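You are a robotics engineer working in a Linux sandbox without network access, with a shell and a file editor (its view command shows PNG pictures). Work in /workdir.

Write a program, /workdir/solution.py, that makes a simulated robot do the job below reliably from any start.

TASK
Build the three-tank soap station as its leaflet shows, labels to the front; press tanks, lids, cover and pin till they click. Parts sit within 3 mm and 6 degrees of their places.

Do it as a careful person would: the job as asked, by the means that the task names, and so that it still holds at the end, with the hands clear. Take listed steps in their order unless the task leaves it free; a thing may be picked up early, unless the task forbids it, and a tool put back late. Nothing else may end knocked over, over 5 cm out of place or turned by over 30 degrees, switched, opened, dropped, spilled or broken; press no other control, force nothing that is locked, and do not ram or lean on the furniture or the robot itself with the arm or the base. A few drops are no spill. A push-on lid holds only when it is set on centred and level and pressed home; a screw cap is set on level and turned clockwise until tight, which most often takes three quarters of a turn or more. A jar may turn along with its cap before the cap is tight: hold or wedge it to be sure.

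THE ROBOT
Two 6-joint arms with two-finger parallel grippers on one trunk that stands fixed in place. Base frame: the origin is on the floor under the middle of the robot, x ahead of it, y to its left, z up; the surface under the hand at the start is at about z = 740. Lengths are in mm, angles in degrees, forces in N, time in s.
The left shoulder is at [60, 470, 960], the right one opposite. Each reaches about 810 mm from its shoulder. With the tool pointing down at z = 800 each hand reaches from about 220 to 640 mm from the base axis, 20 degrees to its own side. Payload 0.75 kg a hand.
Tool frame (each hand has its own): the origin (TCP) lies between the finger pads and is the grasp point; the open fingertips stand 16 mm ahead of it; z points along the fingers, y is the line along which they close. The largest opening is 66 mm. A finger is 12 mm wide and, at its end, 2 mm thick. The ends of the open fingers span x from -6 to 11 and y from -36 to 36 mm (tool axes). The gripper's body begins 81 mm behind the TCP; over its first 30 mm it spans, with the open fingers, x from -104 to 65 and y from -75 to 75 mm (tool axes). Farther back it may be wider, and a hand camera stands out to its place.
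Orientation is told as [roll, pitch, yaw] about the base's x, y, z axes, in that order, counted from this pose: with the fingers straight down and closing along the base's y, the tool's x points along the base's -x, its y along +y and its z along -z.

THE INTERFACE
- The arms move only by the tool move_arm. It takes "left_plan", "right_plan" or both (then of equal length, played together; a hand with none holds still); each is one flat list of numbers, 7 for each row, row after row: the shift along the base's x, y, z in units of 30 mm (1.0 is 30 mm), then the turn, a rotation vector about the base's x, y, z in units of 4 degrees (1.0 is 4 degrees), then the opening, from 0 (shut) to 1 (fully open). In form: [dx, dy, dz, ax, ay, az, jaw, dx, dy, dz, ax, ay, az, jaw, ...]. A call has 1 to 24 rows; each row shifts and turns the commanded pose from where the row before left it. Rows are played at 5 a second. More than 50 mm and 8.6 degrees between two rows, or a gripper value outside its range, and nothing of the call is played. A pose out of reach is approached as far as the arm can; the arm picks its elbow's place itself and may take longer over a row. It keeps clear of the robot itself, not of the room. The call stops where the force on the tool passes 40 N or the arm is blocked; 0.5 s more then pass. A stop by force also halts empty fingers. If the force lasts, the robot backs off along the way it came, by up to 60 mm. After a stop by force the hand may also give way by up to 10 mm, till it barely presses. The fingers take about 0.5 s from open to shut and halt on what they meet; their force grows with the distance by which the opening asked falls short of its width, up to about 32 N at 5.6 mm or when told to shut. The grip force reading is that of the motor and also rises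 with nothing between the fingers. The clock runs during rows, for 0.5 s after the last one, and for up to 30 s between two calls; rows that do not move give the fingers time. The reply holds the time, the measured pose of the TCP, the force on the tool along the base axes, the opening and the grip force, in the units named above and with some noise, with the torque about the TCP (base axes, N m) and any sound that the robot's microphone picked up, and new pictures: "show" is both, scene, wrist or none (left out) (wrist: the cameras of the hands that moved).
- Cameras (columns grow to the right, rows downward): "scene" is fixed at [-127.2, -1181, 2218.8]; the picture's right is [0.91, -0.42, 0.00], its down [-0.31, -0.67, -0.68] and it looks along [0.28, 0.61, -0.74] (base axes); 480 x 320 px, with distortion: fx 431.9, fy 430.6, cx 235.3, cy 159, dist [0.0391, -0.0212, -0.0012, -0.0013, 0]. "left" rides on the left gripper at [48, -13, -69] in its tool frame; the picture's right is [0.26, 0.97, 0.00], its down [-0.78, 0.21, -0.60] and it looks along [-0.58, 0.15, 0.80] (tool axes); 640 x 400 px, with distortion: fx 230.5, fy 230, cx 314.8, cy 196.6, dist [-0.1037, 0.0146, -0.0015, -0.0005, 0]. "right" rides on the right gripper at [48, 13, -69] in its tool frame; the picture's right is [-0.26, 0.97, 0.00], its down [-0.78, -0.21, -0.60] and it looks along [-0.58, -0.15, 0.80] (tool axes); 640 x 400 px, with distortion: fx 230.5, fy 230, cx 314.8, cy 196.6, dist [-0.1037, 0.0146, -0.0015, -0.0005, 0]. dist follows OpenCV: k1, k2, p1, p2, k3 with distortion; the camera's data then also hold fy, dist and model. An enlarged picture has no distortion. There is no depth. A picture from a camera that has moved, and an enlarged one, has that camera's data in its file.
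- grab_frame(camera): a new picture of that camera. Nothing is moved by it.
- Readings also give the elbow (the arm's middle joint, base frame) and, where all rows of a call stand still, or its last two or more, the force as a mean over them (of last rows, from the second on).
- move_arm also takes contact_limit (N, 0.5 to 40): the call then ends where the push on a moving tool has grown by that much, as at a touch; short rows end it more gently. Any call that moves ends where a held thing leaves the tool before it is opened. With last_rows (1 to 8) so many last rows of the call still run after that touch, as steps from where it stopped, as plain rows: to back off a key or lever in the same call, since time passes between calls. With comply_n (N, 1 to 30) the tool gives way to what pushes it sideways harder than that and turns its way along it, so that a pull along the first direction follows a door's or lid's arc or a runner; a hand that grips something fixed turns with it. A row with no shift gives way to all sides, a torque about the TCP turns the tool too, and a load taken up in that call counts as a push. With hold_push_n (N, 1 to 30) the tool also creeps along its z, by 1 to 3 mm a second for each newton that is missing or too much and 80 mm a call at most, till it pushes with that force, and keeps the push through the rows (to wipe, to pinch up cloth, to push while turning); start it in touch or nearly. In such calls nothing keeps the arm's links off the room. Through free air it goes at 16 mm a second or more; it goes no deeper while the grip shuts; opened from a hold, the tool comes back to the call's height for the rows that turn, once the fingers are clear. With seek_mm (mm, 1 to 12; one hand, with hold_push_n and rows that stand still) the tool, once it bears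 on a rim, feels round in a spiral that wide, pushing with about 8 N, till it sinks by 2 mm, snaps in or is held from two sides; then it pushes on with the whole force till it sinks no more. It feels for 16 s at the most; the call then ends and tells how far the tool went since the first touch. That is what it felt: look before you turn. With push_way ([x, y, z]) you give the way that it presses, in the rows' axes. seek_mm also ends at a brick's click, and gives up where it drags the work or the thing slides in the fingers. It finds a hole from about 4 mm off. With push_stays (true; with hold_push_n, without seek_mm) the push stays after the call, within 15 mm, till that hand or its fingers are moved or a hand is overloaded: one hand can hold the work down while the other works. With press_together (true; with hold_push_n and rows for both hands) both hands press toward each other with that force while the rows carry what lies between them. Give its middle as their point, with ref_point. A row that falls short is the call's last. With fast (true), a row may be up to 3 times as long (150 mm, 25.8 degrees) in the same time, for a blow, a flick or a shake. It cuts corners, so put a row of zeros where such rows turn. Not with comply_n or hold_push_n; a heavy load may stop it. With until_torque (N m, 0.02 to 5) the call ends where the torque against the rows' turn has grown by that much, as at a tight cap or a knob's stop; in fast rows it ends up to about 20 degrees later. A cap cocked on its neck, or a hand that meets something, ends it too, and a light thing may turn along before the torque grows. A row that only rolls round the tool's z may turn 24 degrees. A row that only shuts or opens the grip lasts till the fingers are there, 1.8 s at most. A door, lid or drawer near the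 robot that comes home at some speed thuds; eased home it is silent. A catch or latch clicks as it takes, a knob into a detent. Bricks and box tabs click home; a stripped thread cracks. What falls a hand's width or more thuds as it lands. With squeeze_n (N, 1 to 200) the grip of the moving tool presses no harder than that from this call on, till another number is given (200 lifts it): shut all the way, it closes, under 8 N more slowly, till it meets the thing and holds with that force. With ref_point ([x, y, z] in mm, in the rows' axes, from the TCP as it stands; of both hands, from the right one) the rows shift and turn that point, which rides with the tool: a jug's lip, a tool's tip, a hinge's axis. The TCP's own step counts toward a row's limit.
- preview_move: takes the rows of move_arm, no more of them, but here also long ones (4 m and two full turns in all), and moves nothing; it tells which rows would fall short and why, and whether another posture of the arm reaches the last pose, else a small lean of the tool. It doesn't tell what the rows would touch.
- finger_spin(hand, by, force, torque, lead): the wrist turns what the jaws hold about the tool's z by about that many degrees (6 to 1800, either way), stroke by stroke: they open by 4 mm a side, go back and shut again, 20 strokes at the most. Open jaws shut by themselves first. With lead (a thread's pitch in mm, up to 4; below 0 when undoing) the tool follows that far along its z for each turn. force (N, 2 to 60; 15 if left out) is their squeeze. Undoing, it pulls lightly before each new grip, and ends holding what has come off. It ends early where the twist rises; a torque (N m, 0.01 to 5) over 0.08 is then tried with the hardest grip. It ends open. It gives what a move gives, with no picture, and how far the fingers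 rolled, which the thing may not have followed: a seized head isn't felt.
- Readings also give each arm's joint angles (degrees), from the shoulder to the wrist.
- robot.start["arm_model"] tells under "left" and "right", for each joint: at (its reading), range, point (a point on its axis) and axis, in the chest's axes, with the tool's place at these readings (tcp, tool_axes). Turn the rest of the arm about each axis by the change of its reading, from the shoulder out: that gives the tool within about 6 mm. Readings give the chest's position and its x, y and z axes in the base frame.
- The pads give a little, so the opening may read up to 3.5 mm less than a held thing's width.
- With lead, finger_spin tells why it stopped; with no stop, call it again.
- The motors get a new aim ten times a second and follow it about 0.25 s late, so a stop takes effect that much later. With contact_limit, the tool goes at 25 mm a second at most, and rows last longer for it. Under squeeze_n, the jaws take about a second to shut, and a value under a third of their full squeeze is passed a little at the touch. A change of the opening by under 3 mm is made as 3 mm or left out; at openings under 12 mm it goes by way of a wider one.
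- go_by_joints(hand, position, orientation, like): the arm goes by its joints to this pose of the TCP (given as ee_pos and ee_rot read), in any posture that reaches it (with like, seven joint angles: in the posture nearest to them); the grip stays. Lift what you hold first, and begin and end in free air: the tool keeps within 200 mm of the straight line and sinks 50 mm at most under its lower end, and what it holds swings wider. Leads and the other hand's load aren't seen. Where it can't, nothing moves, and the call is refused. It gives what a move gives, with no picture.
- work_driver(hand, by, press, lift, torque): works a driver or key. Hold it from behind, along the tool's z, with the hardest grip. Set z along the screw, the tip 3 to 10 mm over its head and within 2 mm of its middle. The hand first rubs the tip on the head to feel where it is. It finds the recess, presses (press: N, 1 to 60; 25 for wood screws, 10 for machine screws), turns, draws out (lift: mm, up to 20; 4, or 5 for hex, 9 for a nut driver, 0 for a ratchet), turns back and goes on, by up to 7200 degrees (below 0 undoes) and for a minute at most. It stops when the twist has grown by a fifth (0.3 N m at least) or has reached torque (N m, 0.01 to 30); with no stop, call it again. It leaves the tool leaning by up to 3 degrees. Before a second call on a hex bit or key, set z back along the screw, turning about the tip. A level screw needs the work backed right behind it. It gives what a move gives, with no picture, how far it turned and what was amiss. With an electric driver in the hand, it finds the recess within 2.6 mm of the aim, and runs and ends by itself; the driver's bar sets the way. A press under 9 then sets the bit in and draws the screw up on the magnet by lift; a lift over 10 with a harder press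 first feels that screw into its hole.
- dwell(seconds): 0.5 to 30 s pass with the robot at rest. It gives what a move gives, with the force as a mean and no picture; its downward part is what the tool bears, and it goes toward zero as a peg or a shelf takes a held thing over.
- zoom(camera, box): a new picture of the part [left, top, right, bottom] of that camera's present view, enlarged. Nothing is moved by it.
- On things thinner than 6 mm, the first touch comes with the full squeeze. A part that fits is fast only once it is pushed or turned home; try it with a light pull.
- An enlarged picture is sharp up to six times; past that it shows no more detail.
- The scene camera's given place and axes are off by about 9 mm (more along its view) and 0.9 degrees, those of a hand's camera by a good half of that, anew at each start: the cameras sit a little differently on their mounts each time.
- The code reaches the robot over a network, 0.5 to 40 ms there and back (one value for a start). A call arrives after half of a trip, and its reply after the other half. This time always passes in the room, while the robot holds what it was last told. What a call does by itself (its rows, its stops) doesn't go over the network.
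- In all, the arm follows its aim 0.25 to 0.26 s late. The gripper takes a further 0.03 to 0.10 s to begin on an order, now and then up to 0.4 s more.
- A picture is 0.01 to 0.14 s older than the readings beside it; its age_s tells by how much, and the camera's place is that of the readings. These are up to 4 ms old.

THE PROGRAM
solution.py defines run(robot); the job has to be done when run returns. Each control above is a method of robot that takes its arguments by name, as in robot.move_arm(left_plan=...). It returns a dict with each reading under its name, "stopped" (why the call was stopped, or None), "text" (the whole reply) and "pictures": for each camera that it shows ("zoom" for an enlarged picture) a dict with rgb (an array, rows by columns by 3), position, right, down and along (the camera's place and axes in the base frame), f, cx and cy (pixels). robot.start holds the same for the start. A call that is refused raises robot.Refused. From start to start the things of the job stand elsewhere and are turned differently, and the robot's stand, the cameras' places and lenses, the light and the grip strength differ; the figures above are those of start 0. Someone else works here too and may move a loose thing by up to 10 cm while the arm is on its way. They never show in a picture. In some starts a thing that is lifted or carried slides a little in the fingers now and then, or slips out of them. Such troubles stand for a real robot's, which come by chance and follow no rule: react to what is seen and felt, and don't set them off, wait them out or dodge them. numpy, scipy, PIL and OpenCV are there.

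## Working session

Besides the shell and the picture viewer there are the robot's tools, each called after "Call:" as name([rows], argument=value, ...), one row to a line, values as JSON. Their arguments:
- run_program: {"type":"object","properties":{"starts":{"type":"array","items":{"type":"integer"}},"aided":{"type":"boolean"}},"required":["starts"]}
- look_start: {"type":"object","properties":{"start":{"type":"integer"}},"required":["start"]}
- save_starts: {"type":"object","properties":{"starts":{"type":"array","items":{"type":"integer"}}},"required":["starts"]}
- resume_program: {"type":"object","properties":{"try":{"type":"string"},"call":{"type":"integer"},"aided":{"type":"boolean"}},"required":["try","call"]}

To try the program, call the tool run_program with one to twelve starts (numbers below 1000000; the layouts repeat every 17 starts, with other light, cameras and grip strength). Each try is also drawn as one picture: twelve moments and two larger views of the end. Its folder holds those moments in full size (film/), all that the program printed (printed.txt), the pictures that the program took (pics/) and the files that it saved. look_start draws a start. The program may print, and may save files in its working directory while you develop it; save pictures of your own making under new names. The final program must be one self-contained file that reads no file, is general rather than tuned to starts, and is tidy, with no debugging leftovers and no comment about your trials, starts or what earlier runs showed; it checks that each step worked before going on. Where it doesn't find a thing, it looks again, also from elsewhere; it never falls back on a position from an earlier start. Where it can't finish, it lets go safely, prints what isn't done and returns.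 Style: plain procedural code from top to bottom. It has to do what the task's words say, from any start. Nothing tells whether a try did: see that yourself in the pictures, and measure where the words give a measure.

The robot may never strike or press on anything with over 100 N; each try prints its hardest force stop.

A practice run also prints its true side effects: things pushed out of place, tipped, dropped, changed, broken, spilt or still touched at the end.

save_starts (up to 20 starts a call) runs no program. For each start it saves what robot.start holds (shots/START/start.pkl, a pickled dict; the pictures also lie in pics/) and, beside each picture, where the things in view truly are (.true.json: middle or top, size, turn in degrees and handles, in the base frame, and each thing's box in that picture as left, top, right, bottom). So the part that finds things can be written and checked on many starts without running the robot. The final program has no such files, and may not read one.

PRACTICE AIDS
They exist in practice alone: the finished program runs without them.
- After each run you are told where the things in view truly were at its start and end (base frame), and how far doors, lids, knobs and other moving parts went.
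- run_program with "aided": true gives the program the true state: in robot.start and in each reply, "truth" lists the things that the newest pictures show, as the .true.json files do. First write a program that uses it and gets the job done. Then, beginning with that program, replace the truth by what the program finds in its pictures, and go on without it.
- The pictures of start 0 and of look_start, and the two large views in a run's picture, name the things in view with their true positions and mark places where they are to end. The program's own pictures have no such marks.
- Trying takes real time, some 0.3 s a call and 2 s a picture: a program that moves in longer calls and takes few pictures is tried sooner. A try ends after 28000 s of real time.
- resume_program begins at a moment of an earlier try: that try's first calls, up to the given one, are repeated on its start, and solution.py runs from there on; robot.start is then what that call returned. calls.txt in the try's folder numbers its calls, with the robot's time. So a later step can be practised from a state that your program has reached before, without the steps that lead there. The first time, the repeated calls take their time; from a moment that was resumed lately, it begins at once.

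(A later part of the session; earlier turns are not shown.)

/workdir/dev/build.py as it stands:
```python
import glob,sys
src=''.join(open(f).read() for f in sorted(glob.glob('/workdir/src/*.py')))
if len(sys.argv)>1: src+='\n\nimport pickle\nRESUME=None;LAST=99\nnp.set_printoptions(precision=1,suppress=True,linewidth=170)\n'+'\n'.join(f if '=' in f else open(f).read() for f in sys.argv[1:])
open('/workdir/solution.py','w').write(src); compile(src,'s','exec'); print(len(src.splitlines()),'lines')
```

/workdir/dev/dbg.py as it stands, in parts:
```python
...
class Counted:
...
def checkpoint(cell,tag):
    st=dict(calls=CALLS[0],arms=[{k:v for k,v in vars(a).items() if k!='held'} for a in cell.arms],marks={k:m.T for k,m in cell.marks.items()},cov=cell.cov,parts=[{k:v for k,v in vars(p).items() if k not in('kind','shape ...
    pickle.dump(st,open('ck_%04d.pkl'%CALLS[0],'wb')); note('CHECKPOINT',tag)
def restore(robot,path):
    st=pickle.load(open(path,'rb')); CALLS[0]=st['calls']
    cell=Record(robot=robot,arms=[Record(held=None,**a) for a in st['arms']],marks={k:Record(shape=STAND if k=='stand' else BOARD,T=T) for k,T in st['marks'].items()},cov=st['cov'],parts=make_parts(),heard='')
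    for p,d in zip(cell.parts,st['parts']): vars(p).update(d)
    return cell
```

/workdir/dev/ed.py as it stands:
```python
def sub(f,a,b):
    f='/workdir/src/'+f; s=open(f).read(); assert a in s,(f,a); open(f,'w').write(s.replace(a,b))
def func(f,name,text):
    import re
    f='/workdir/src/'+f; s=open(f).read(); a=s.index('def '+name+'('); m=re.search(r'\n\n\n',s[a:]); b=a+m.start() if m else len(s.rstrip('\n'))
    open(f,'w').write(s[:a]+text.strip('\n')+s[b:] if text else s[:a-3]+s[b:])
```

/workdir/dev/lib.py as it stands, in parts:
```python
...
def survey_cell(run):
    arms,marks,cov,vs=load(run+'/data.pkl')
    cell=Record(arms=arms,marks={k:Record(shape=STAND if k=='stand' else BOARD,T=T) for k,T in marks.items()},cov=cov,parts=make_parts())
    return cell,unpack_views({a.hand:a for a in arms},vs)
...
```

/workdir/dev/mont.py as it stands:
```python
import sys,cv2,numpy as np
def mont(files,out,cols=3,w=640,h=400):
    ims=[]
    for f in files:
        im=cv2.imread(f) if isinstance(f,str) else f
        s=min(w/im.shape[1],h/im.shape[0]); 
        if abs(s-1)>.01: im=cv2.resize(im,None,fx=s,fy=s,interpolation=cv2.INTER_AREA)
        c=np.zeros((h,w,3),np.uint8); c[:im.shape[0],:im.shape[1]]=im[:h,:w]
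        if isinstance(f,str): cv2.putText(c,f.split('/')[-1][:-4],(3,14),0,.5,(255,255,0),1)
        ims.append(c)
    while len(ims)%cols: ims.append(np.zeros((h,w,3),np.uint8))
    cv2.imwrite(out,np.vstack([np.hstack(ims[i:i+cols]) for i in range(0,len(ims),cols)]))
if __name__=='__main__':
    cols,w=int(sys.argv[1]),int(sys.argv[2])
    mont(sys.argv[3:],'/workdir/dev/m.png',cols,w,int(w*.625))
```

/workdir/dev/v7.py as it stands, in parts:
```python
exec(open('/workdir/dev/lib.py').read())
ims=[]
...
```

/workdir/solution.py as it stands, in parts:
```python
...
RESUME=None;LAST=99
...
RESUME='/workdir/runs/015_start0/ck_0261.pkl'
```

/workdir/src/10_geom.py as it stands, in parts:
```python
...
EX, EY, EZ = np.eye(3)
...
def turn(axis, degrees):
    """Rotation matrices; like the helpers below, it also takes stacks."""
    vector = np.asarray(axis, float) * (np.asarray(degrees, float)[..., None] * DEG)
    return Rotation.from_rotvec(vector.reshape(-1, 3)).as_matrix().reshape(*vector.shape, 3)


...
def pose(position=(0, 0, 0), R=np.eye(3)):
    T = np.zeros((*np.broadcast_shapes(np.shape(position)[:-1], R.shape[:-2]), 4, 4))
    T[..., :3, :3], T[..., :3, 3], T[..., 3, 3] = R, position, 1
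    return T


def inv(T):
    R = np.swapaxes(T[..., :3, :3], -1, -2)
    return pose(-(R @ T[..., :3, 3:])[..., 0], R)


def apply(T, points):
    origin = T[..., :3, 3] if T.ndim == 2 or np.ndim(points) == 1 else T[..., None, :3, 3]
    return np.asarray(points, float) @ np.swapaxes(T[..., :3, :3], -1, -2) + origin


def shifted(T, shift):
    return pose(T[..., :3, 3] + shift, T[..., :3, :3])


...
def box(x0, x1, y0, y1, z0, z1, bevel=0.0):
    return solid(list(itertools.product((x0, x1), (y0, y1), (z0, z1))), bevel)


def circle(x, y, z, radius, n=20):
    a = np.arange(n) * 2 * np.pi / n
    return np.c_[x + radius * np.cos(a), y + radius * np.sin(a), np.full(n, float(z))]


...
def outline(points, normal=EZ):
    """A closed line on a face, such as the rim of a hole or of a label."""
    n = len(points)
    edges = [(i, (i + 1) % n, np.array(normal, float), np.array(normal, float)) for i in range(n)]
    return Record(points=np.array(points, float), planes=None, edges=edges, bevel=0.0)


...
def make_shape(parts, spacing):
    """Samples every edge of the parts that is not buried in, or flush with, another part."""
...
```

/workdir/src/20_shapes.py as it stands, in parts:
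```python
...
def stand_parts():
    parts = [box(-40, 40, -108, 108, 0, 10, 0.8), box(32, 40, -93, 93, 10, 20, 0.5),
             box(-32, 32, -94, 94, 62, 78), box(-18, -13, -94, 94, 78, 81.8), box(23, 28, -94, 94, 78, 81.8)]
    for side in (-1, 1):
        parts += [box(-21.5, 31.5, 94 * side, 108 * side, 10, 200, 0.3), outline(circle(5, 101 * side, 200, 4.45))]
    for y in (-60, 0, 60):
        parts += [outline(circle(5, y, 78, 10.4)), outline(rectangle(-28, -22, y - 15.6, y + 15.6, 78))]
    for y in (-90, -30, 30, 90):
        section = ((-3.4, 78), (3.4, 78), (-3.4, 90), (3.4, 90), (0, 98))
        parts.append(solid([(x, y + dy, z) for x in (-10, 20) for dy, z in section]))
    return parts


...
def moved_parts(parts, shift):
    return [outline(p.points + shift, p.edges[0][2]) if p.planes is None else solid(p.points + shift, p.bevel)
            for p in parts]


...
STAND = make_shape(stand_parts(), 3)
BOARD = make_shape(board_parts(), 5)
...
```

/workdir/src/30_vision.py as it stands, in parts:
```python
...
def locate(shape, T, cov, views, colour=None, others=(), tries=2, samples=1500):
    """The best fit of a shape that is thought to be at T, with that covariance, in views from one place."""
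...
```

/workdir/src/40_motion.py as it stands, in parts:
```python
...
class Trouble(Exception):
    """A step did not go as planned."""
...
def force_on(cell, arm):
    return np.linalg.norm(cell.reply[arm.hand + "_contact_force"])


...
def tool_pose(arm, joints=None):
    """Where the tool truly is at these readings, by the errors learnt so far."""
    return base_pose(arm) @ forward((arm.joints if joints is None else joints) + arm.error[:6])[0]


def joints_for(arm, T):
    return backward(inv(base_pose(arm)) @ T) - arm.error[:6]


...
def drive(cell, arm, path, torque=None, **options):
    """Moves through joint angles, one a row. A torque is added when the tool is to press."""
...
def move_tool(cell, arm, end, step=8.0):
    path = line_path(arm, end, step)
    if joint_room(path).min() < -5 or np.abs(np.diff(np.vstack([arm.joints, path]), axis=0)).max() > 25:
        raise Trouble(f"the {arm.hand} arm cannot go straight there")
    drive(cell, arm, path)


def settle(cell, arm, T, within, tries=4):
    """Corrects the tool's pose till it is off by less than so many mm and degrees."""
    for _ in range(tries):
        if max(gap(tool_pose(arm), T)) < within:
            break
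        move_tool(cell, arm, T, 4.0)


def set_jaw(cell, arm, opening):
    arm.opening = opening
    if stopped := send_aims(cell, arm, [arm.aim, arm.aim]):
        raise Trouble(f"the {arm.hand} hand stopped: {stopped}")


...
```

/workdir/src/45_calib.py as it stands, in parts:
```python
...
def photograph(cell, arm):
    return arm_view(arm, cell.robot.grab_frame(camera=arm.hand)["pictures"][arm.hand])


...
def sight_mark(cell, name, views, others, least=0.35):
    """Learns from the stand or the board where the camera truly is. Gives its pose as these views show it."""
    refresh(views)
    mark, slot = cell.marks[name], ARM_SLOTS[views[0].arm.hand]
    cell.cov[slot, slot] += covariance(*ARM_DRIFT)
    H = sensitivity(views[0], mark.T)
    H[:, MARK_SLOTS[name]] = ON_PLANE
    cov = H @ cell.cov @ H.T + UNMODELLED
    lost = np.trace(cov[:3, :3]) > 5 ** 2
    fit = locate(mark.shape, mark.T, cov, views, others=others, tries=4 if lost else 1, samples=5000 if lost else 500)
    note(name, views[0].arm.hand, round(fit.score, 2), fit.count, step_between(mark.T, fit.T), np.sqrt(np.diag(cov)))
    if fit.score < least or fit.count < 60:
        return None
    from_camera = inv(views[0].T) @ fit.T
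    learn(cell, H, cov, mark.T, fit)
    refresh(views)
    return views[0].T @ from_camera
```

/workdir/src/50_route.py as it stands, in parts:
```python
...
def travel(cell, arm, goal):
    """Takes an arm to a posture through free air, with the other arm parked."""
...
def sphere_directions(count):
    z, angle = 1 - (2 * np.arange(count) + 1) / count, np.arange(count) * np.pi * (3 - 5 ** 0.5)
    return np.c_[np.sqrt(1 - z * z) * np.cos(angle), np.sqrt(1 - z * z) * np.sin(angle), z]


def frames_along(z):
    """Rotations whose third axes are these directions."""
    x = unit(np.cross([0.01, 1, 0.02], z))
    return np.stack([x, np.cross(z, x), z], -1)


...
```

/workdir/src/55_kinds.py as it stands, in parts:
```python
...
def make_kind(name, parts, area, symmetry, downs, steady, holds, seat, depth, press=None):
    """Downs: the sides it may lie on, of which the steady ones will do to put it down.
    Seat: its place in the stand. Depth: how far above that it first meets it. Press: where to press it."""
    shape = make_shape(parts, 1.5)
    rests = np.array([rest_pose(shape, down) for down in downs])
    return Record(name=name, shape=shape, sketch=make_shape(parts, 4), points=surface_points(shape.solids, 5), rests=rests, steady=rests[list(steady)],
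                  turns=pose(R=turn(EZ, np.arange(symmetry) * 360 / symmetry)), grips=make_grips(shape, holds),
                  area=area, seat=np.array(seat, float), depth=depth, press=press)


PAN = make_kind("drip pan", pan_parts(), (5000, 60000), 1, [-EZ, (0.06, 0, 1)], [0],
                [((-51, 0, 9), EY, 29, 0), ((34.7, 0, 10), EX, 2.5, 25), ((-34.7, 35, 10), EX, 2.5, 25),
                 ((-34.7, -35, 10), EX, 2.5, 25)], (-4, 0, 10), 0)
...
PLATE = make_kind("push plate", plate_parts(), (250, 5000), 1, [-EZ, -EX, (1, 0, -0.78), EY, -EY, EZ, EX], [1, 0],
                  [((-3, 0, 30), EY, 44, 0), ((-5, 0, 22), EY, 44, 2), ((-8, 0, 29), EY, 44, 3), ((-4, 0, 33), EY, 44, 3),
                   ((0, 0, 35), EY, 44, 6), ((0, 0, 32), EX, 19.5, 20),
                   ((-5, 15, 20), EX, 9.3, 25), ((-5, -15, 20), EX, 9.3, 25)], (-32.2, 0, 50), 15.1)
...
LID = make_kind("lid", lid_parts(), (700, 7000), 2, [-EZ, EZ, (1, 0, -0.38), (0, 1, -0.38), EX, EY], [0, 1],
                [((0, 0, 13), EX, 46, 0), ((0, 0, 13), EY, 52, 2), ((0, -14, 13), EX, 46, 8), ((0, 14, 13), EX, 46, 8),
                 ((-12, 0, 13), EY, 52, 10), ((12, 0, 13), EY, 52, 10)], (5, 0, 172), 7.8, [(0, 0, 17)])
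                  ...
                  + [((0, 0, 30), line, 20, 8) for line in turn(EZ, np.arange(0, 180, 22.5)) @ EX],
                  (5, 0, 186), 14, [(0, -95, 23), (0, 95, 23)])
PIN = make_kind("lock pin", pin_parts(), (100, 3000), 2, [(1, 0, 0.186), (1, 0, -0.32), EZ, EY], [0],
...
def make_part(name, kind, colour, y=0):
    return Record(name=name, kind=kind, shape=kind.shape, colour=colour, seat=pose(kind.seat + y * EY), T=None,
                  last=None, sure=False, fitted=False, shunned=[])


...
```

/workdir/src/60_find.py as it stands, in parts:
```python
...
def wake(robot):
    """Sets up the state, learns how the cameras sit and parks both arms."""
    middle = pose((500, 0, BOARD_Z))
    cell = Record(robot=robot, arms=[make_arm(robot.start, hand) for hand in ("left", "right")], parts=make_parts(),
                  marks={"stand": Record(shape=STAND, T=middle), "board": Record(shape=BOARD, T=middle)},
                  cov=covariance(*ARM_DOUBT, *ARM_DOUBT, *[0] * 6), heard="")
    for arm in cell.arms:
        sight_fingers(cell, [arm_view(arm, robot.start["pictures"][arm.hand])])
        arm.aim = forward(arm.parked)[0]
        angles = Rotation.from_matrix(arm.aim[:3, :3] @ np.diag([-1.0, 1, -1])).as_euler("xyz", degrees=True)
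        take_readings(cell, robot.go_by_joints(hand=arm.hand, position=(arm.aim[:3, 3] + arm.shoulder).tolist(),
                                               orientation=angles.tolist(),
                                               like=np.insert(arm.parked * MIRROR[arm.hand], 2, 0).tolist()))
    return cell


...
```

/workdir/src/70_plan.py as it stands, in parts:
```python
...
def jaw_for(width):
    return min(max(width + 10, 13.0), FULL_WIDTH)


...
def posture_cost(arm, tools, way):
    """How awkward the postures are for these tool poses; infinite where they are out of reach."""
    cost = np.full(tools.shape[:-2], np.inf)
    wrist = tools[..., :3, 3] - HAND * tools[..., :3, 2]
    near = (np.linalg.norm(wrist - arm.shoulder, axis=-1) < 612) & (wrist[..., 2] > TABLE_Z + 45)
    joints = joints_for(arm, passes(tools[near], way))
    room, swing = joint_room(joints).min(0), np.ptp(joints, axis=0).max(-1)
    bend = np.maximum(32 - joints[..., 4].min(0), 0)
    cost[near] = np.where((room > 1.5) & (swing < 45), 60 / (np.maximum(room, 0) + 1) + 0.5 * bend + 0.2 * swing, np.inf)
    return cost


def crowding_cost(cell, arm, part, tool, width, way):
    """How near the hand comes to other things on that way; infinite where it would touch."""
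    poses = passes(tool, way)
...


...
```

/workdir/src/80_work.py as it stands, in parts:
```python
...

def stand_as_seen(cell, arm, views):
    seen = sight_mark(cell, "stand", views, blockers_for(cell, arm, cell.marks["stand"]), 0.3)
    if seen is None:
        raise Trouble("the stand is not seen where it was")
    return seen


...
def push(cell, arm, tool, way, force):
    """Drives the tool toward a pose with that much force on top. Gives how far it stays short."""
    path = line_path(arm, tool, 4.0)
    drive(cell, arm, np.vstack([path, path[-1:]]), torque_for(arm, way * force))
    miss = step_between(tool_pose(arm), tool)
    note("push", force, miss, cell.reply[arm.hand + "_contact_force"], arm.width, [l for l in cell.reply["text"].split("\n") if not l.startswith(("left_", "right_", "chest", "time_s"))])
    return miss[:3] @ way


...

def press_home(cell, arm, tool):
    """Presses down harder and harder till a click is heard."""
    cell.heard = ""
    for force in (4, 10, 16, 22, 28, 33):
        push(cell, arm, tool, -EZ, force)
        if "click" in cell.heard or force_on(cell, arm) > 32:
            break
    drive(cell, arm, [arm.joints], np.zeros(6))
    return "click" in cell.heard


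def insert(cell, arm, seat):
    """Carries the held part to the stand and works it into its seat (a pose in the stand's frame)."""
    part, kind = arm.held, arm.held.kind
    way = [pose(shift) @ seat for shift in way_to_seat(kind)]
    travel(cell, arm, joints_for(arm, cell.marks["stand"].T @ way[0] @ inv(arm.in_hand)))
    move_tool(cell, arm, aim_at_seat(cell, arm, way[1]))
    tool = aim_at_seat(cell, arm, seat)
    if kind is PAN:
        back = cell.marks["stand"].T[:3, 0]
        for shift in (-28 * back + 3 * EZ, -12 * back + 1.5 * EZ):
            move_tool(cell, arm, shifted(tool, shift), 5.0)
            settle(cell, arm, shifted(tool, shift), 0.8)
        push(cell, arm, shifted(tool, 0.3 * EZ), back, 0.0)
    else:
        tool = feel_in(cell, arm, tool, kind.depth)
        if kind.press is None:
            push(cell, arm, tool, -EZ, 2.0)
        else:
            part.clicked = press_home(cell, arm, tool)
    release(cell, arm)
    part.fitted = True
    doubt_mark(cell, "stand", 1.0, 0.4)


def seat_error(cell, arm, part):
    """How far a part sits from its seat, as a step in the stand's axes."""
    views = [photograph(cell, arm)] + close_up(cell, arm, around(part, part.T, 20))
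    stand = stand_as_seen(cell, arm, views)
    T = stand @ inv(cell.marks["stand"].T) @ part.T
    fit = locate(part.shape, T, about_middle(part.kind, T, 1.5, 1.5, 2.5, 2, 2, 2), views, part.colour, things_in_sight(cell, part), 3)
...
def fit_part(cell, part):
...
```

View /workdir/dev/m.png

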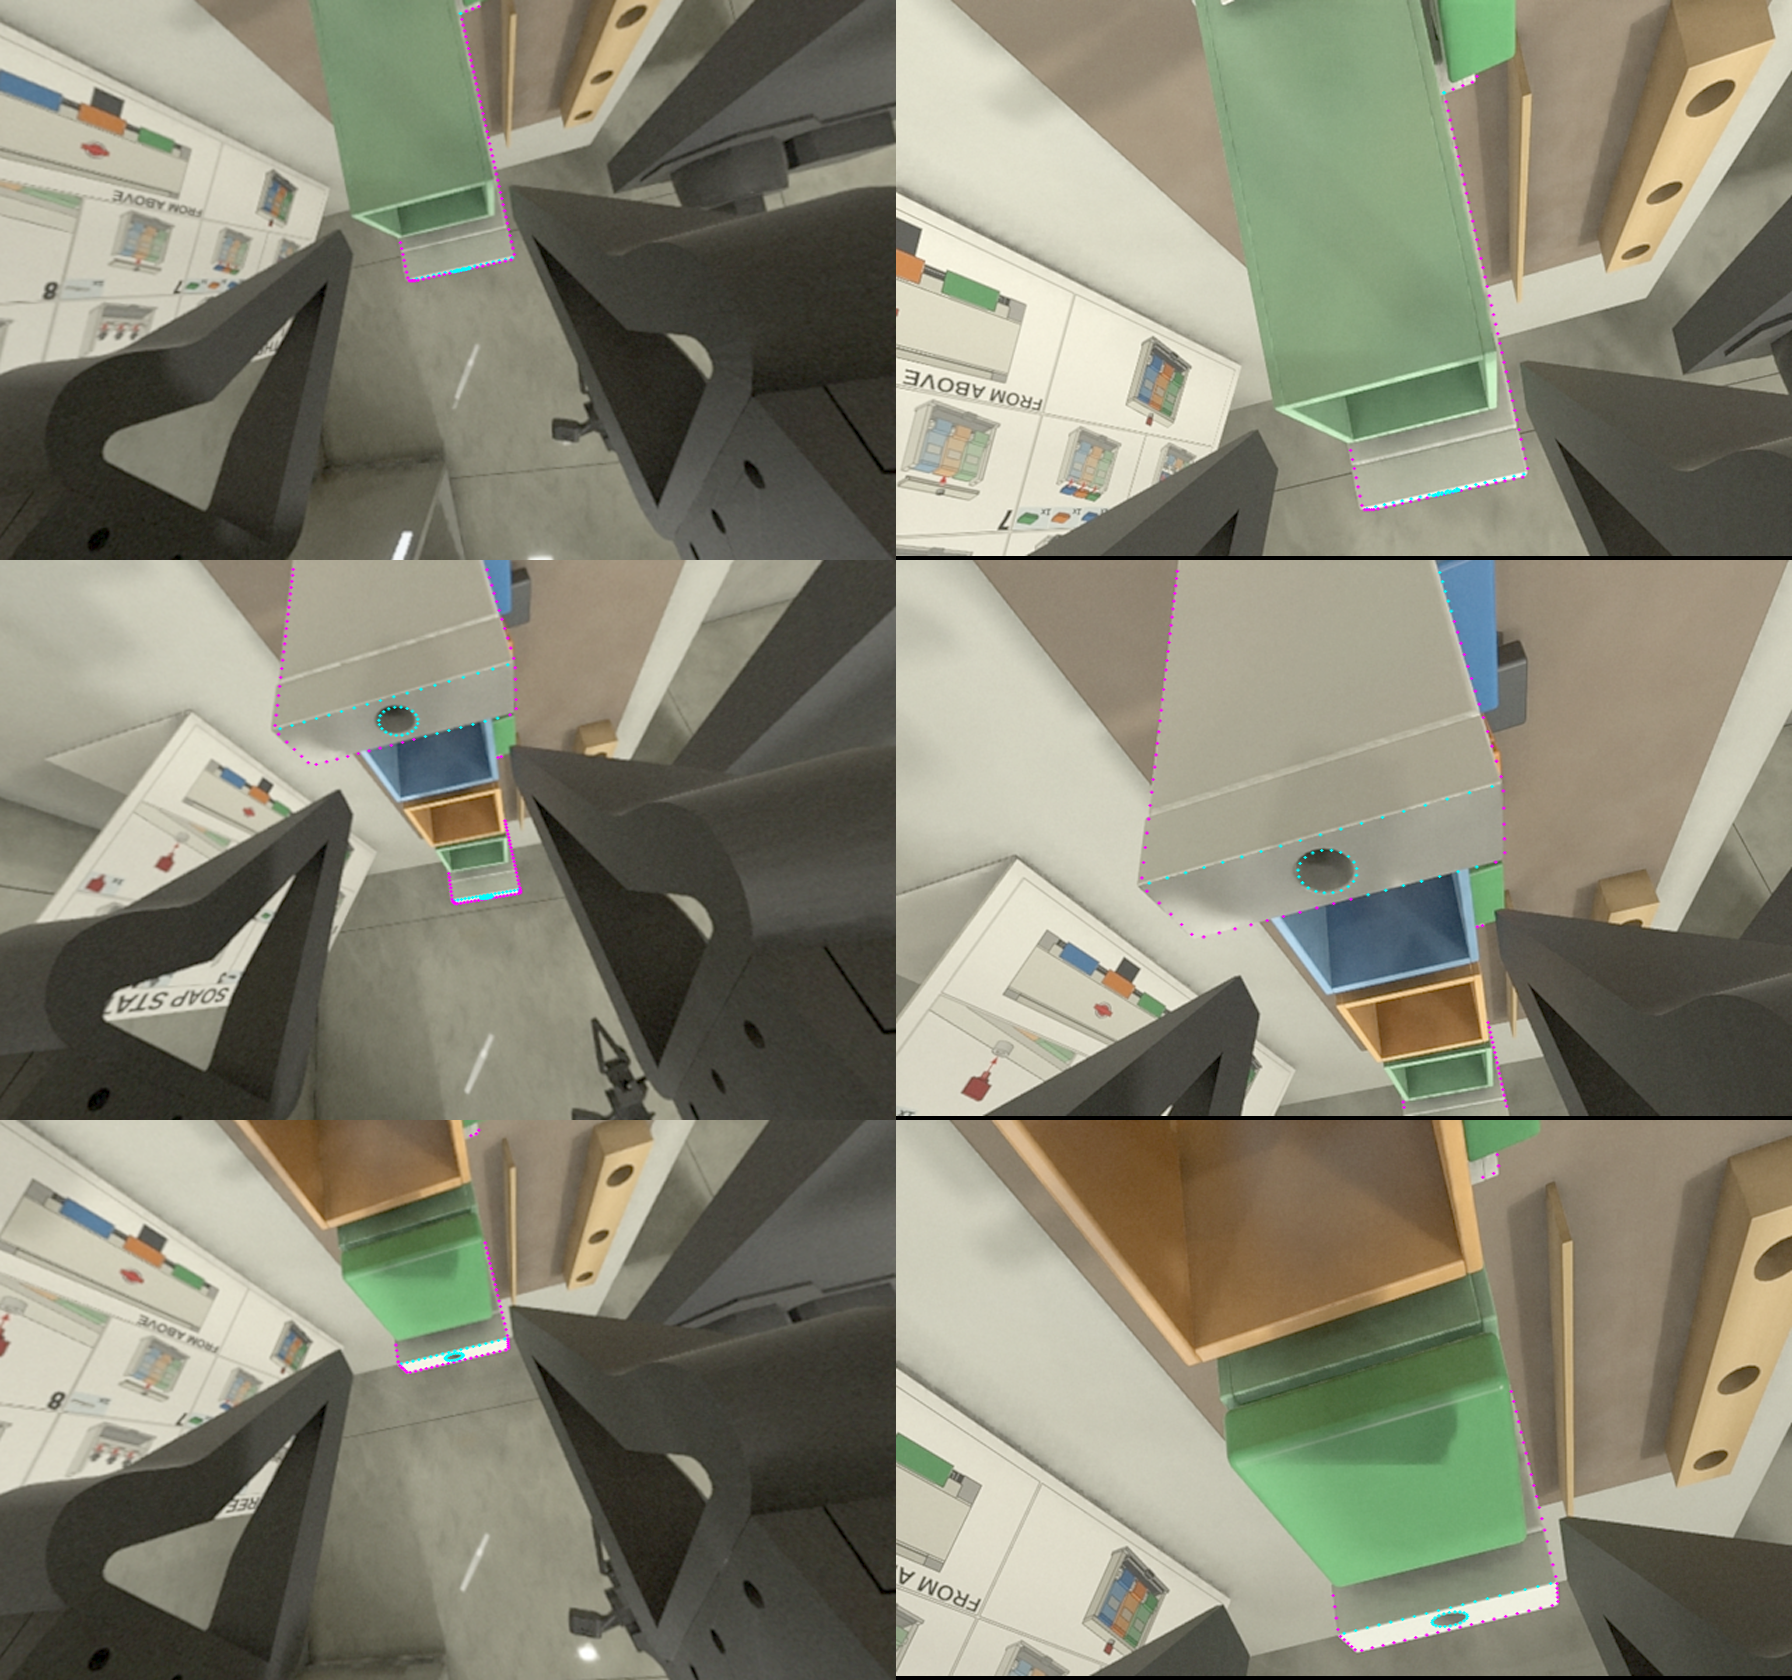

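```bash
cd /workdir && awk '($1>=285 && $1<=321) || ($1>=426 && $1<=435) || ($1>=612 && $1<=620)' runs/016_start0/log.txt | grep "drive\|push" | cut -c1-150
```

```text
285    drive 8 [ 0.   0.1 -0.3] [-6.8 11.  -1.2] [  54   80 -159  -22   41   82] [ -23   84 -154   71  132  -97] [ 16 130  54  20  23  37]
287 load orange push plate 0.49 320 [ 0.  -0.   0.9  0.1  3.1 -0.5]
288    drive 4 [ 0.6  0.5 -3.4] [  6.4 -13.1  -0.9] [ -9 -23  59  28 -49 -13] [  8  16  33   2 -43 -49] [ 17 128  51  22  20  40]
289    drive 1 [ 0.3 -0.4  0.8] [ 1.2 -2.2 -2.7] [-1 -2 -3  0  4  5] [ -3 -24  39  18 -47 -42] [ 20 132  43  22   9  27]
290    drive 1 [-0.7 -0.6  3.2] [-6.8 11.  -1. ] [ 0  2 -4 -2  5  4] [ -4 -43  23 -15  -9  48] [ 19 129  51  22  20  37]
291    drive 1 [ 0.3 -0.3  0.9] [ 1.8 -4.1  2.1] [ 0  4 -2  2  1 -5] [ -4 -24  38  20 -41 -54] [ 19 139  53  19  21  31]
292    drive 1 [-0.3  1.2 -0.3] [-6.2 11.  -1.3] [ 0  2 -4 -2  4  5] [-3 -9 23 16 16 -6] [ 19 142  56  15  23  21]
293    drive 1 [-0.  -1.7 -0.2] [-0.8  0.7  0.8] [ 0  1 -2 -2 -2  1] [ -3  12 -15 -13 -32  36] [ 19 142  57  18  23  22]
294 push 2.0 [ 0.5  1.4 -4.8  0.2  0.6  0.2] [-0.1 -1.9  8. ] 43.2 ["left joints allow a turn about the tool's z of: [240.0, -100.0]"]
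295    drive 1 [-0.1  1.6 -1.7] [-2.6  6.3 -2.6] [ 2  0 -8 -6 11  5] [  7 -11  48  -3 -11 -17] [ 19 142  56  17  16  20]
296    drive 1 [0.5 0.3 0.7] [-5.8 11.7 -0.6] [-1  1 -5  0  1  2] [  6   8 -31  -4  30  10] [ 18 142  57  16  17  20]
297    drive 1 [-1.4  0.4 -1.4] [  6.8 -12.2   0. ] [-1 -1  3  0 -3 -1] [-18 -35  99  33 -59 -36] [ 19 142  57  16  15  20]
298    drive 1 [-0.2 -0.7  0.8] [-6.1 11.2 -1. ] [  2   4 -10  -3   6   4] [  1  -6  -4 -17  -8  13] [ 17 135  36  12   9  15]
299    drive 1 [ 0.2  0.2 -0.6] [ 0.7 -2.7  1.6] [ 0  1  0  2  1 -1] [ -2  30 -46  10  40 -12] [ 17 136  35  10  10  13]
300    drive 1 [ 0.5  0.4 -1.7] [ 4.7 -9.6 -1.3] [ 0 -3  5 -1 -4  1] [  6  -7  48   4 -50  -3] [ 17 134  35   9   9  12]
301 push 2.0 [ 0.2  0.6 -6.2  0.4  0.1 -0. ] [ 0.7 -0.1  1.2] 43.2 ["left joints allow a turn about the tool's z of: [240.0, -100.0]"]
302    drive 1 [-0.6 -0.2  1. ] [-7.  11.5 -1.2] [  1   3 -10   0   9   5] [ -7 -43  68   8 -49 -29] [ 17 133  30   9   9  12]
303    drive 1 [-0.5 -1.1  1. ] [-6.6 11.7 -1.7] [ 1  4 -7 -1  5  3] [ -6  19 -57 -13  35   2] [ 17 137  38   9  13  14]
304    drive 1 [-0.5 -0.5 -0.2] [  5.6 -12.1  -1.7] [ 1 -2  6  1 -3  0] [ -5  19 -35  -6  26  14] [ 18 136  34   9  12  14]
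305    drive 1 [-0.5 -0.1 -0.1] [ 2.8 -7.3 -2.2] [ 0 -2  3  1 -3 -1] [ -4   7 -14  -3  17  12] [ 18 139  39  10  15  14]
306 push 2.0 [ 0.5  0.2 -3.2 -0.  -0.1 -0. ] [-5.7  8.6 -1.2] 43.2 ["left joints allow a turn about the tool's z of: [240.0, -100.0]"]
307    drive 2 [ 1.   0.2 -0.3] [  4.7 -10.7  -1.7] [-1 -6  3  1  3  0] [  0  30 -49  27  32   5] [ 18 139  40  10  16  15]
308    drive 1 [ 0.6 -0.3  1.5] [  6.9 -13.5  -0.2] [ 0 -3  5 -3 -3 -1] [  2 -25  27  11 -33  -3] [ 18 141  42   9  13  15]
309    drive 1 [ 0.2 -0.6  1. ] [-3.1  7.1  0.7] [ 0  3 -3 -1  3  0] [  3 -27  39  -8 -51  -1] [ 18 140  41  10  10  15]
310    drive 1 [ 0.5 -0.7  1. ] [-2.   1.7  1.5] [ 0  3 -4  1  5  0] [  3 -23  30  -1 -47  -2] [ 18 144  47  10  15  15]
311    drive 1 [0.  0.6 0.2] [-3.5  8.7  0.6] [ 0  2 -3  0  5  0] [  1  17 -39  -1  51  14] [ 18 145  49  10  17  15]
312    drive 1 [-0.   0.7 -1.1] [  6.6 -12.5  -0.3] [ 0 -2  4  0 -5 -1] [ 4  3 13 -2  0 15] [ 18 144  47  10  15  15]
313 push 2.0 [-0.5  0.3 -5.5  0.3  0.1  0.1] [-6.4  9.5 -0.2] 43.2 ["left joints allow a turn about the tool's z of: [240.0, -100.0]"]
314    drive 1 [ 0.1 -0.4 -0.5] [-7.5 10.8 -0.4] [ 1  0 -6 -1  8  4] [ 10  26 -50 -41  29  33] [ 18 145  46  10  16  16]
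315    drive 1 [ 0.3  0.7 -0.5] [  5.8 -12.8  -1.5] [-1 -3  5  4 -3 -3] [  7  -9  24  -5 -12   1] [ 17 143  42   9  13  11]
316    drive 1 [-0.3 -0.6  2.1] [-3.2  5.4 -0.3] [-1  1 -2  1  1  0] [ -9 -30  25  18 -22 -32] [ 18 142  40  10  12  11]
317    drive 1 [-0.1 -0.6  0.8] [-1.1  0.3  2.4] [ 1  3 -2 -2  2  3] [ -7   5 -21  10  11 -14] [ 18 145  42   9  14  11]
318    drive 1 [ 0.1 -0.2  0.8] [ 3.7 -9.4 -1.1] [ 1  0  2 -1 -1  1] [  6   4 -26 -22  18  14] [ 18 144  41  10  14  12]
319    drive 1 [-0.  -0.3  0.9] [  5.8 -11.9  -0.4] [-1  0  3  2 -2 -1] [ -2   3 -21  -2  15   2] [ 18 145  43   9  16  12]
320 push 2.0 [-0.1 -0.3  2.8 -0.3 -0.2 -0.2] [-2.3  2.4 -2.8] 43.2 ["left joints allow a turn about the tool's z of: [240.0, -100.0]"]
321 push 2.0 [-0.1 -0.4 -2.7 -0.2 -0.1 -0.2] [-5.2  8.1 -0.2] 43.2 ["left joints allow a turn about the tool's z of: [240.0, -100.0]"]
427    drive 4 [-3.5 -0.6 -3.4] [-0.6  1.4  2.1] [-23   7  10 -19 -32   3] [ 13  -3  27  95 -15 -18] [ 17 104  43  11  20  11]
428    drive 2 [ 1.8 -1.5 -1.3] [ 0.1  2.1 -0.3] [ -1   0  -3 -10   2   2] [-20   2  28 -17 -17  -6] [ 18 104  34  13  19  12]
429    drive 1 [ 0.3 -0.5  0.4] [-1.2 -4.9 -1.3] [ 2  0 -3  2  2  1] [  1   0   3 -17  14  -7] [ 17 104  41  13  25  12]
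430    drive 4 [-0.8  0.6 -0.3] [-2.2 -7.6  0.8] [-13  12  -2  -4 -17   2] [ 12  24 -36   3  33  19] [ 17 104  41  19  23  12]
431    drive 1 [-0.   0.  -2.3] [ 2.2  8.  -2. ] [-1 -2  4  0 -3 -2] [ -3   6  28  -2 -46   5] [ 19 104  39  20  30  12]
432    drive 1 [-0.1 -1.3 -0.5] [-0.3 -0.2 -1.2] [ 0 -1 -3  0  5 -1] [ -3 -13  35   1  -4 -17] [ 19 106  33  20  25  14]
433    drive 1 [-0.4 -0.9 -0.1] [-1.4 -5.9 -0.3] [ 0  1 -4  0  0  2] [  3 -13  30  -5   2  36] [ 19 104  37  20  26  11]
434    drive 1 [-0.7 -0.   0.2] [-2.1 -7.8  0.7] [ 0  1 -3  1  0 -4] [ 9 -8 15 -7  0  9] [ 19 106  39  20  26   9]
614    drive 2 [0.8 0.6 0.3] [7.1 6.3 0. ] [ 3 -3 13 -9 -9  0] [ -3  21 -41   6  15 -29] [ 16 108  47  14  21  23]
615    drive 1 [-0.1 -0.1 -1.6] [9.1 6.9 1. ] [ 0 -2  4 -1 -1  3] [  0  10  10  -1  -7 -26] [ 17 115  62  14  26  23]
616    drive 1 [0.9 0.  3.4] [ 5.   3.2 -0.7] [ 0 -1 -1  0  1  3] [ -2 -38   8 -10 -28   6] [ 17 117  60  14  25  31]
617    drive 1 [-0.1  0.6  1.6] [-3.7 -3.2  0.1] [ 0  4 -1  1  3 -1] [  3  -8 -11   9   2 -34] [ 17 113  62  14  31  30]
618    drive 1 [-0.5  0.  -2.6] [-0.3  0.4  2. ] [ 0  1  1 -1  0  3] [ 2 27 -3  5 12 -7] [ 17 115  61  11  30  22]
619    drive 1 [ 0.4 -1.  -2.6] [ 1.9  2.  -1.5] [ 0 -3  0  0 -1  1] [ -2  19   7 -25   3  46] [ 17 112  61  12  30  23]
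620 push 2.0 [-0.4  0.1 -2.5  0.   0.3 -0.1] [-2.8 -2.7 -0.7] 44.9 ["right joints allow a turn about the tool's z of: [40.0, -300.0]"]
```

```bash
cd /workdir && python3 - <<'E'
exec(open('dev/ed.py').read())
sub('20_shapes.py','''        parts += [box(-21.5, 31.5, 94 * side, 108 * side, 10, 200, 0.3), outline(circle(5, 101 * side, 200, 4.45))]''',
'''        parts += [box(-21.5, 31.5, 94 * side, 108 * side, 10, 200, 0.3), outline(circle(5, 101 * side, 200, 4.45))]''')
sub('55_kinds.py','return Record(name=name, shape=shape, sketch','return Record(name=name, solids=parts, shape=shape, sketch')
sub('55_kinds.py','''(5, 0, 186), 14, [(0, -95, 23), (0, 95, 23)])''','''(5, 0, 186), 14, [(0, -22, 23), (0, 22, 23), (0, -90, 23), (0, 90, 23)])''')
sub('55_kinds.py','''last=None, sure=False, fitted=False, shunned=[])''','''last=None, sure=False, fitted=False, clicked=False, shunned=[], failures=0)''')
sub('45_calib.py','''    fit = locate(mark.shape, mark.T, cov, views, others=others, tries=4 if lost else 1, samples=5000 if lost else 500)''',
'''    fit = locate(mark.outline, mark.T, cov, views, others=others, tries=4 if lost else 1, samples=5000 if lost else 500)''')
sub('60_find.py','''marks={"stand": Record(shape=STAND, T=middle), "board": Record(shape=BOARD, T=middle)},''',
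'''marks={name: Record(shape=shape, outline=shape, T=middle) for name, shape in (("stand", STAND), ("board", BOARD))},''')
sub('70_plan.py','''    bend = np.maximum(32 - joints[..., 4].min(0), 0)
''','''    bend = np.maximum(32 - joints[..., 4].min(0), 0) + 2 * np.maximum(45 - joints[..., 2].min(0), 0)
''')
func('80_work.py','press_home','''
def press_home(cell, arm, tool):
    """Presses down harder and harder till a snap is heard."""
    cell.heard = ""
    try:
        for force in (5, 10, 15, 20, 24, 27, 30):
            push(cell, arm, shifted(tool, EZ * max(tool_pose(arm)[2, 3] - tool[2, 3] - 2, 0)), -EZ, force)
            if "heard: snap" in cell.heard or force_on(cell, arm) > 34:
                break
    except Trouble:
        pass
    drive(cell, arm, [arm.joints], np.zeros(6))
    return "snap" in cell.heard


def pressing_pose(cell, part, spot):
    """The hand and the tool pose in which the shut fingertips best reach a spot from above."""
    ways = sphere_directions(160)
    R = (frames_along(-ways[ways[:, 2] > 0.55])[:, None] @ turn(EZ, np.arange(0, 360, 30))).reshape(-1, 3, 3)
    tips = np.array([(-2, 0, 16), (8.1, 0, 16)]) @ R.transpose(0, 2, 1)
    tools = pose(spot - tips.mean(1) + EZ * np.ptp(tips[..., 2], axis=1)[:, None] / 2, R)
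    way, offers = np.array([(0, 0, 25), (0, 0, 4.0)]), []
    for arm in cell.arms:
        swing = np.abs(joints_for(arm, tools) - arm.joints).sum(1)
        costs = posture_cost(arm, tools, way) + 60 * (1 + R[:, 2, 2]) + 0.05 * swing
        for i in np.argsort(costs)[:12]:
            if np.isfinite(costs[i]):
                offers.append((costs[i] + crowding_cost(cell, arm, part, tools[i], 0, way), arm, tools[i]))
    cost, arm, tool = min(offers, key=lambda offer: offer[0], default=(np.inf, None, None))
    if cost == np.inf:
        raise Trouble(f"no hand can press on the {part.name}")
    return arm, tool


def press_on(cell, part, point):
    """Presses a part home with the tips of the shut fingers."""
    arm, tool = pressing_pose(cell, part, apply(part.T, point))
    tool, arm.opening = inv(part.T) @ tool, jaw_for(20)
    travel(cell, arm, joints_for(arm, shifted(part.T @ tool, 25 * EZ)))
    stand_as_seen(cell, arm, [photograph(cell, arm)])
    set_jaw(cell, arm, 0.0)
    tool = part.T @ tool
    move_tool(cell, arm, shifted(tool, 6 * EZ))
    settle(cell, arm, shifted(tool, 6 * EZ), 1.2)
    push(cell, arm, tool, -EZ, 1.0)
    part.clicked |= press_home(cell, arm, shifted(tool, -4 * EZ))
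    move_tool(cell, arm, shifted(tool_pose(arm), 12 * EZ), 4.0)
    move_tool(cell, arm, shifted(tool, 30 * EZ))
''')
sub('80_work.py','''[l for l in cell.reply["text"].split("\\n") if not l.startswith(("left_", "right_", "chest", "time_s"))]''','''[l for l in cell.reply["text"].split("\\n") if not l.startswith(("left", "right", "chest", "time_s"))]''')
sub('80_work.py','''        if kind.press is None:
            push''','''        if kind.press is None or kind is LID:
            push''')
sub('80_work.py','''    part.fitted = True
''','''    part.fitted = True
    if kind is LID:
        press_on(cell, part, kind.press[0])
''')
sub('80_work.py','''def stand_as_seen(''','''def outline_station(cell):
    """Adds the parts that are firmly in place to the edges by which the stand is sighted."""
    firm = [moved_parts(part.kind.solids, part.seat[:3, 3]) for part in cell.parts
            if part.fitted and part.kind not in (PAN, PLATE)]
    cell.marks["stand"].outline = make_shape(sum(firm, stand_parts()), 3)


def stand_as_seen(''')
for f in ('dev/dbg.py','dev/lib.py'):
    s=open(f).read().replace("Record(shape=STAND if k=='stand' else BOARD,T=T)","Record(shape=STAND if k=='stand' else BOARD,outline=STAND if k=='stand' else BOARD,T=T)"); open(f,'w').write(s)
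E
cat > dev/t_x.py <<'E'
def run(robot):
    robot=Counted(robot); cell=restore(robot,RESUME)
    for p in cell.parts:
        if p.fitted and p.kind is not LID: p.T=cell.marks['stand'].T@p.seat
    cell.parts[10].fitted=False; outline_station(cell); cell.parts[10].fitted=True
    press_on(cell,cell.parts[10],(0,0,17))
    for part in cell.parts[11:]:
        checkpoint(cell,part.name); fit_part(cell,part)
    checkpoint(cell,'end')
E
python3 dev/build.py dev/dbg.py dev/t_x.py "RESUME='/workdir/runs/016_start0/ck_0591.pkl'"
```

```text
1877 lines
```

Call:
resume_program(try="016_start0", call=591)

```text
start 0: the program crashed; ended at 1108 s after 141 calls; force stops 0; side effects: disp hood is still touched; picture: runs/017_start0/film.png
truly, at the start (base frame, mm): drip pan middle [532.0, 196.0, 758.0], turned -83.0 degrees; pump unit middle [295.0, 305.0, 778.0], turned -90.0 degrees; green push plate middle [383.0, 103.0, 771.0], turned 71.0 degrees; pump unit middle [343.0, 286.0, 776.0], turned -89.0 degrees; orange push plate middle [383.0, 310.0, 772.0], turned -90.0 degrees; pump unit middle [329.0, 155.0, 776.0], turned -94.0 degrees; blue push plate middle [418.0, 220.0, 768.0], turned 157.0 degrees; soap tank middle [530.0, -469.0, 774.0], turned 152.0 degrees; soap lid middle [425.0, -330.0, 758.0], turned -90.0 degrees; lotion tank middle [540.0, -240.0, 799.0], turned -90.0 degrees; lotion lid middle [408.0, -415.0, 758.0], turned 35.0 degrees; gel tank middle [540.0, -330.0, 799.0], turned -90.0 degrees; gel lid middle [340.0, -178.0, 758.0], turned 74.0 degrees; top cover middle [315.0, -330.0, 772.0], turned -90.0 degrees; lock pin middle [399.0, -226.0, 756.0], turned 41.0 degrees; tank stand middle [445.0, -50.0, 850.0],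 turned -90.0 degrees
truly, at the end (base frame, mm): drip pan middle [427.0, -50.0, 768.0], turned -90.0 degrees; pump unit middle [450.0, 10.0, 822.0], turned 100.0 degrees; green push plate middle [413.0, 11.0, 818.0], turned -90.0 degrees; pump unit middle [451.0, -49.0, 822.0], turned -150.0 degrees; pump unit middle [451.0, -110.0, 822.0], turned 172.0 degrees; blue push plate middle [413.0, -110.0, 818.0], turned -90.0 degrees; lotion tank middle [450.0, -50.0, 881.0], turned -90.0 degrees; gel tank middle [450.0, -110.0, 881.0], turned -90.0 degrees; gel lid middle [450.0, -110.0, 933.0], turned 90.0 degrees; top cover middle [451.0, -48.0, 976.0], turned 90.0 degrees; lock pin middle [400.0, -226.0, 756.0], turned 41.0 degrees; tank stand middle [445.0, -50.0, 850.0], turned -90.0 degrees; dispenser board middle [420.0, -50.0, 762.0], turned -90.0 degrees; soap station leaflet middle [784.0, 188.0, 873.0], turned -89.0 degrees
Traceback (most recent call last):
  File "solution.py", line 1874, in run
    checkpoint(cell,part.name); fit_part(cell,part)
                                ~~~~~~~~^^^^^^^^^^^
  File "solution.py", line 1840, in fit_part
    insert(cell, move.arm, seat)
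    ~~~~~~^^^^^^^^^^^^^^^^^^^^^^
  File "solution.py", line 1796, in insert
    tool = aim_at_seat(cell, arm, seat)
  File "solution.py", line 1714, in aim_at_seat
    stand = stand_as_seen(cell, arm, views)
  File "solution.py", line 1705, in stand_as_seen
    raise Trouble("the stand is not seen where it was")
<run_path>.Trouble: the stand is not seen where it was
```

```bash
cd /workdir && grep -v "   drive\| board " runs/017_start0/log.txt | cut -c1-200
```

```text
593 stand right 0.47 144 [ 1.5  1.9 -0.1 -0.1  0.1  0.3] [0.6 0.6 0.5 0.1 0.1 0.3]
600 push 1.0 [-0.3  0.7 -2.5  0.1  0.1  0.1] [0.4 1.2 0. ] 0.0 []
601 push 5 [ 0.   0.5 -2.   0.1  0.   0. ] [1.9 2.2 3. ] 0.0 []
602 push 10 [-0.6  0.5 -0.8 -0.   0.1 -0. ] [-1.3 -0.7  9.4] 0.0 []
603 push 15 [-0.4  0.1 -1.3  0.   0.1 -0. ] [-2.  -2.3 14.3] 0.0 ['heard: snap']
606 CHECKPOINT lotion lid
612 inspect lotion lid 2 0.53 148 72 0
612 plan lotion lid [('right', np.float64(46.0), 160)]
615 stand right 0.0 0 [0. 0. 0. 0. 0. 0.] [0.9 0.5 0.6 0.1 0.1 0.1]
616 take lotion lid 0.83 132 [ 0.9  0.  -1.3  0.1 -0.1  0.1]
619 at grip [-0.2 -0.6 -0.3 -0.2 -0.1  0.3]
620 width 44.9 46.0
623 load lotion lid 0.73 132 [ 0.3  0.3  0.2 -0.7  0.1  0. ]
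627 stand right 0.45 1167 [-0.7  1.6  0.3  0.   0.  -0.2] [0.6 0.6 0.5 0.1 0.1 0.1]
627 load lotion lid 0.56 264 [-0.1 -0.3  0.5  0.7  0.   0.4]
630 stand right 0.54 398 [ 0.4  0.1 -0.1 -0.1  0.  -0.1] [0.5 0.5 0.5 0.1 0.1 0.1]
630 load lotion lid 0.54 264 [ 0.1  0.1 -0.2  0.   0.5 -0. ]
636 above [-0.6 -0.4 -1.4  0.   0.1  0. ]
637 push 2.0 [ 0.3  1.  -0.3  0.1 -0.2  0. ] [-2.  -1.6  2.9] 44.9 []
638 push 2.0 [-0.2  0.6 -2.   0.   0.   0.1] [ 2.  -0.4  6.8] 44.9 []
644 stand right 0.51 563 [ 0.   0.1 -0.4  0.   0.   0. ] [0.5 0.5 0.5 0.1 0.1 0.1]
651 push 1.0 [ 0.6 -0.2 -1.8 -0.2  0.  -0. ] [3.4 2.6 7.4] 0.0 []
652 push 5 [ 0.8  0.1 -2.  -0.   0.1 -0. ] [-1.7 -3.3  4.7] 0.0 []
653 push 10 [ 0.7 -0.  -1.5 -0.  -0.   0.1] [-0.1 -0.6 11.4] 0.0 []
654 push 15 [ 0.4  0.2 -1.6 -0.1 -0.1  0.1] [-1.8 -1.7 17.9] 0.0 ['heard: snap']
659 stand right 0.38 379 [-0.  -0.9  0.2 -0.   0.2  0.3] [1.1 1.1 0.5 0.1 0.1 0.4]
659 seat lotion lid 0.45 264 [ 0.6 -1.2  1.3 -0.1 -4.5  0. ]
659 CHECKPOINT gel lid
664 inspect gel lid 2 0.45 120 73 1
664 plan gel lid [('right', np.float64(46.0), 170)]
667 stand right 0.29 15 [-0.9 -0.5 -0.4 -0.   0.  -0. ] [0.6 0.6 0.6 0.1 0.1 0.1]
668 take gel lid 0.81 132 [-1.8 -0.4 -1.7  0.5 -0.2  0.5]
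673 at grip [ 0.2  0.1  0.5  0.2 -0.   0. ]
674 width 44.9 46.0
677 load gel lid 0.48 169 [-0.3  0.3 -0.1 -0.5  0.1  0.1]
680 stand right 0.5 785 [-0.4  0.2 -0.6 -0.1 -0.  -0.1] [0.6 0.6 0.6 0.1 0.1 0.1]
680 load gel lid 0.61 264 [-0.4 -0.2  1.   0.9 -2.2  0.3]
683 stand right 0.53 497 [ 0.5 -0.   0.1 -0.1 -0.1 -0.2] [0.5 0.5 0.5 0.1 0.1 0.1]
683 load gel lid 0.52 264 [ 0.   0.2 -0.6 -0.3  0.1  0.1]
689 above [-0.4 -0.3 -0.1 -0.1  0.1  0.1]
690 push 2.0 [-0.3  0.8 -1.2  0.1 -0.  -0.2] [2.2 0.4 5.7] 44.9 []
691 push 2.0 [-0.5  1.  -1.5 -0.   0.  -0. ] [ 1.9 -0.4  5.8] 44.9 []
697 stand right 0.59 161 [-0.3  0.8 -0.  -0.  -0.  -0. ] [0.5 0.5 0.5 0.1 0.1 0.1]
701 push 1.0 [ 0.3 -0.6 -1.1 -0.2  0.1 -0.1] [ 0.1 -0.4  5.2] 0.0 []
702 push 5 [ 0.3 -0.4 -1.8 -0.3  0.2  0.1] [2.2 3.6 9.1] 0.0 []
703 push 10 [ 0.4 -0.4 -2.  -0.2  0.2 -0. ] [-1.7 -0.6  9.6] 0.0 []
704 push 15 [ 0.5 -0.  -1.1 -0.1  0.  -0.1] [-2.7 -0.3 16.2] 0.0 ['heard: snap']
709 stand right 0.44 357 [ 0.3 -0.   0.  -0.1 -0.1 -0.2] [1.1 1.1 0.5 0.1 0.1 0.4]
709 seat gel lid 0.78 165 [ 0.4 -0.4  1.6 -0.3 -0.9  0.1]
709 CHECKPOINT top cover
714 inspect top cover 2 0.56 139 67 1
714 plan top cover [('right', np.float64(50.0), 150)]
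716 stand right 0.44 30 [ 1.  -0.8 -0.2 -0.  -0.  -0. ] [0.7 0.6 0.6 0.1 0.1 0.1]
717 take top cover 0.85 383 [ 2.3 -1.5 -2.6  1.   0.6  0.3]
721 at grip [ 0.8 -0.   0.3  0.2 -0.3 -0.2]
722 width 49.3 50.0
725 load top cover 0.76 306 [-0.3  0.3  0.3 -0.3  0.4 -0.2]
729 stand right 0.48 122 [-0.2  1.8  1.3 -0.  -0.1  0.2] [0.6 0.6 0.5 0.1 0.1 0.1]
729 load top cover 0.58 626 [ 0.1  0.  -0.   0.  -0.1 -0. ]
732 stand right 0.0 0 [0. 0. 0. 0. 0. 0.] [0.6 0.5 0.5 0.1 0.1 0.1]
```

```bash
cd /workdir && ls runs/017_start0/pics/*.png | sed 's/.*\///' | tr '\n' ' '; python3 dev/mont.py 3 640 $(ls runs/017_start0/pics/*.png | tail -10 | head -2) $(ls runs/017_start0/pics/*.png | tail -4)
```

```text
641_zoom.png 643_right.png 659_zoom.png 662_zoom.png 666_right.png 667_zoom.png 674_zoom.png 677_right.png 678_zoom.png 680_right.png 681_zoom.png 695_right.png 709_right.png 710_zoom.png 714_zoom.png 716_zoom.png 719_right.png 720_zoom.png 729_zoom.png 731_right.png 732_zoom.png 734_right.png 735_zoom.png 749_right.png 761_right.png 762_zoom.png 764_zoom.png 767_zoom.png 769_right.png 770_zoom.png 778_zoom.png 781_right.png 782_zoom.png 784_right.png 785_zoom.png 
```

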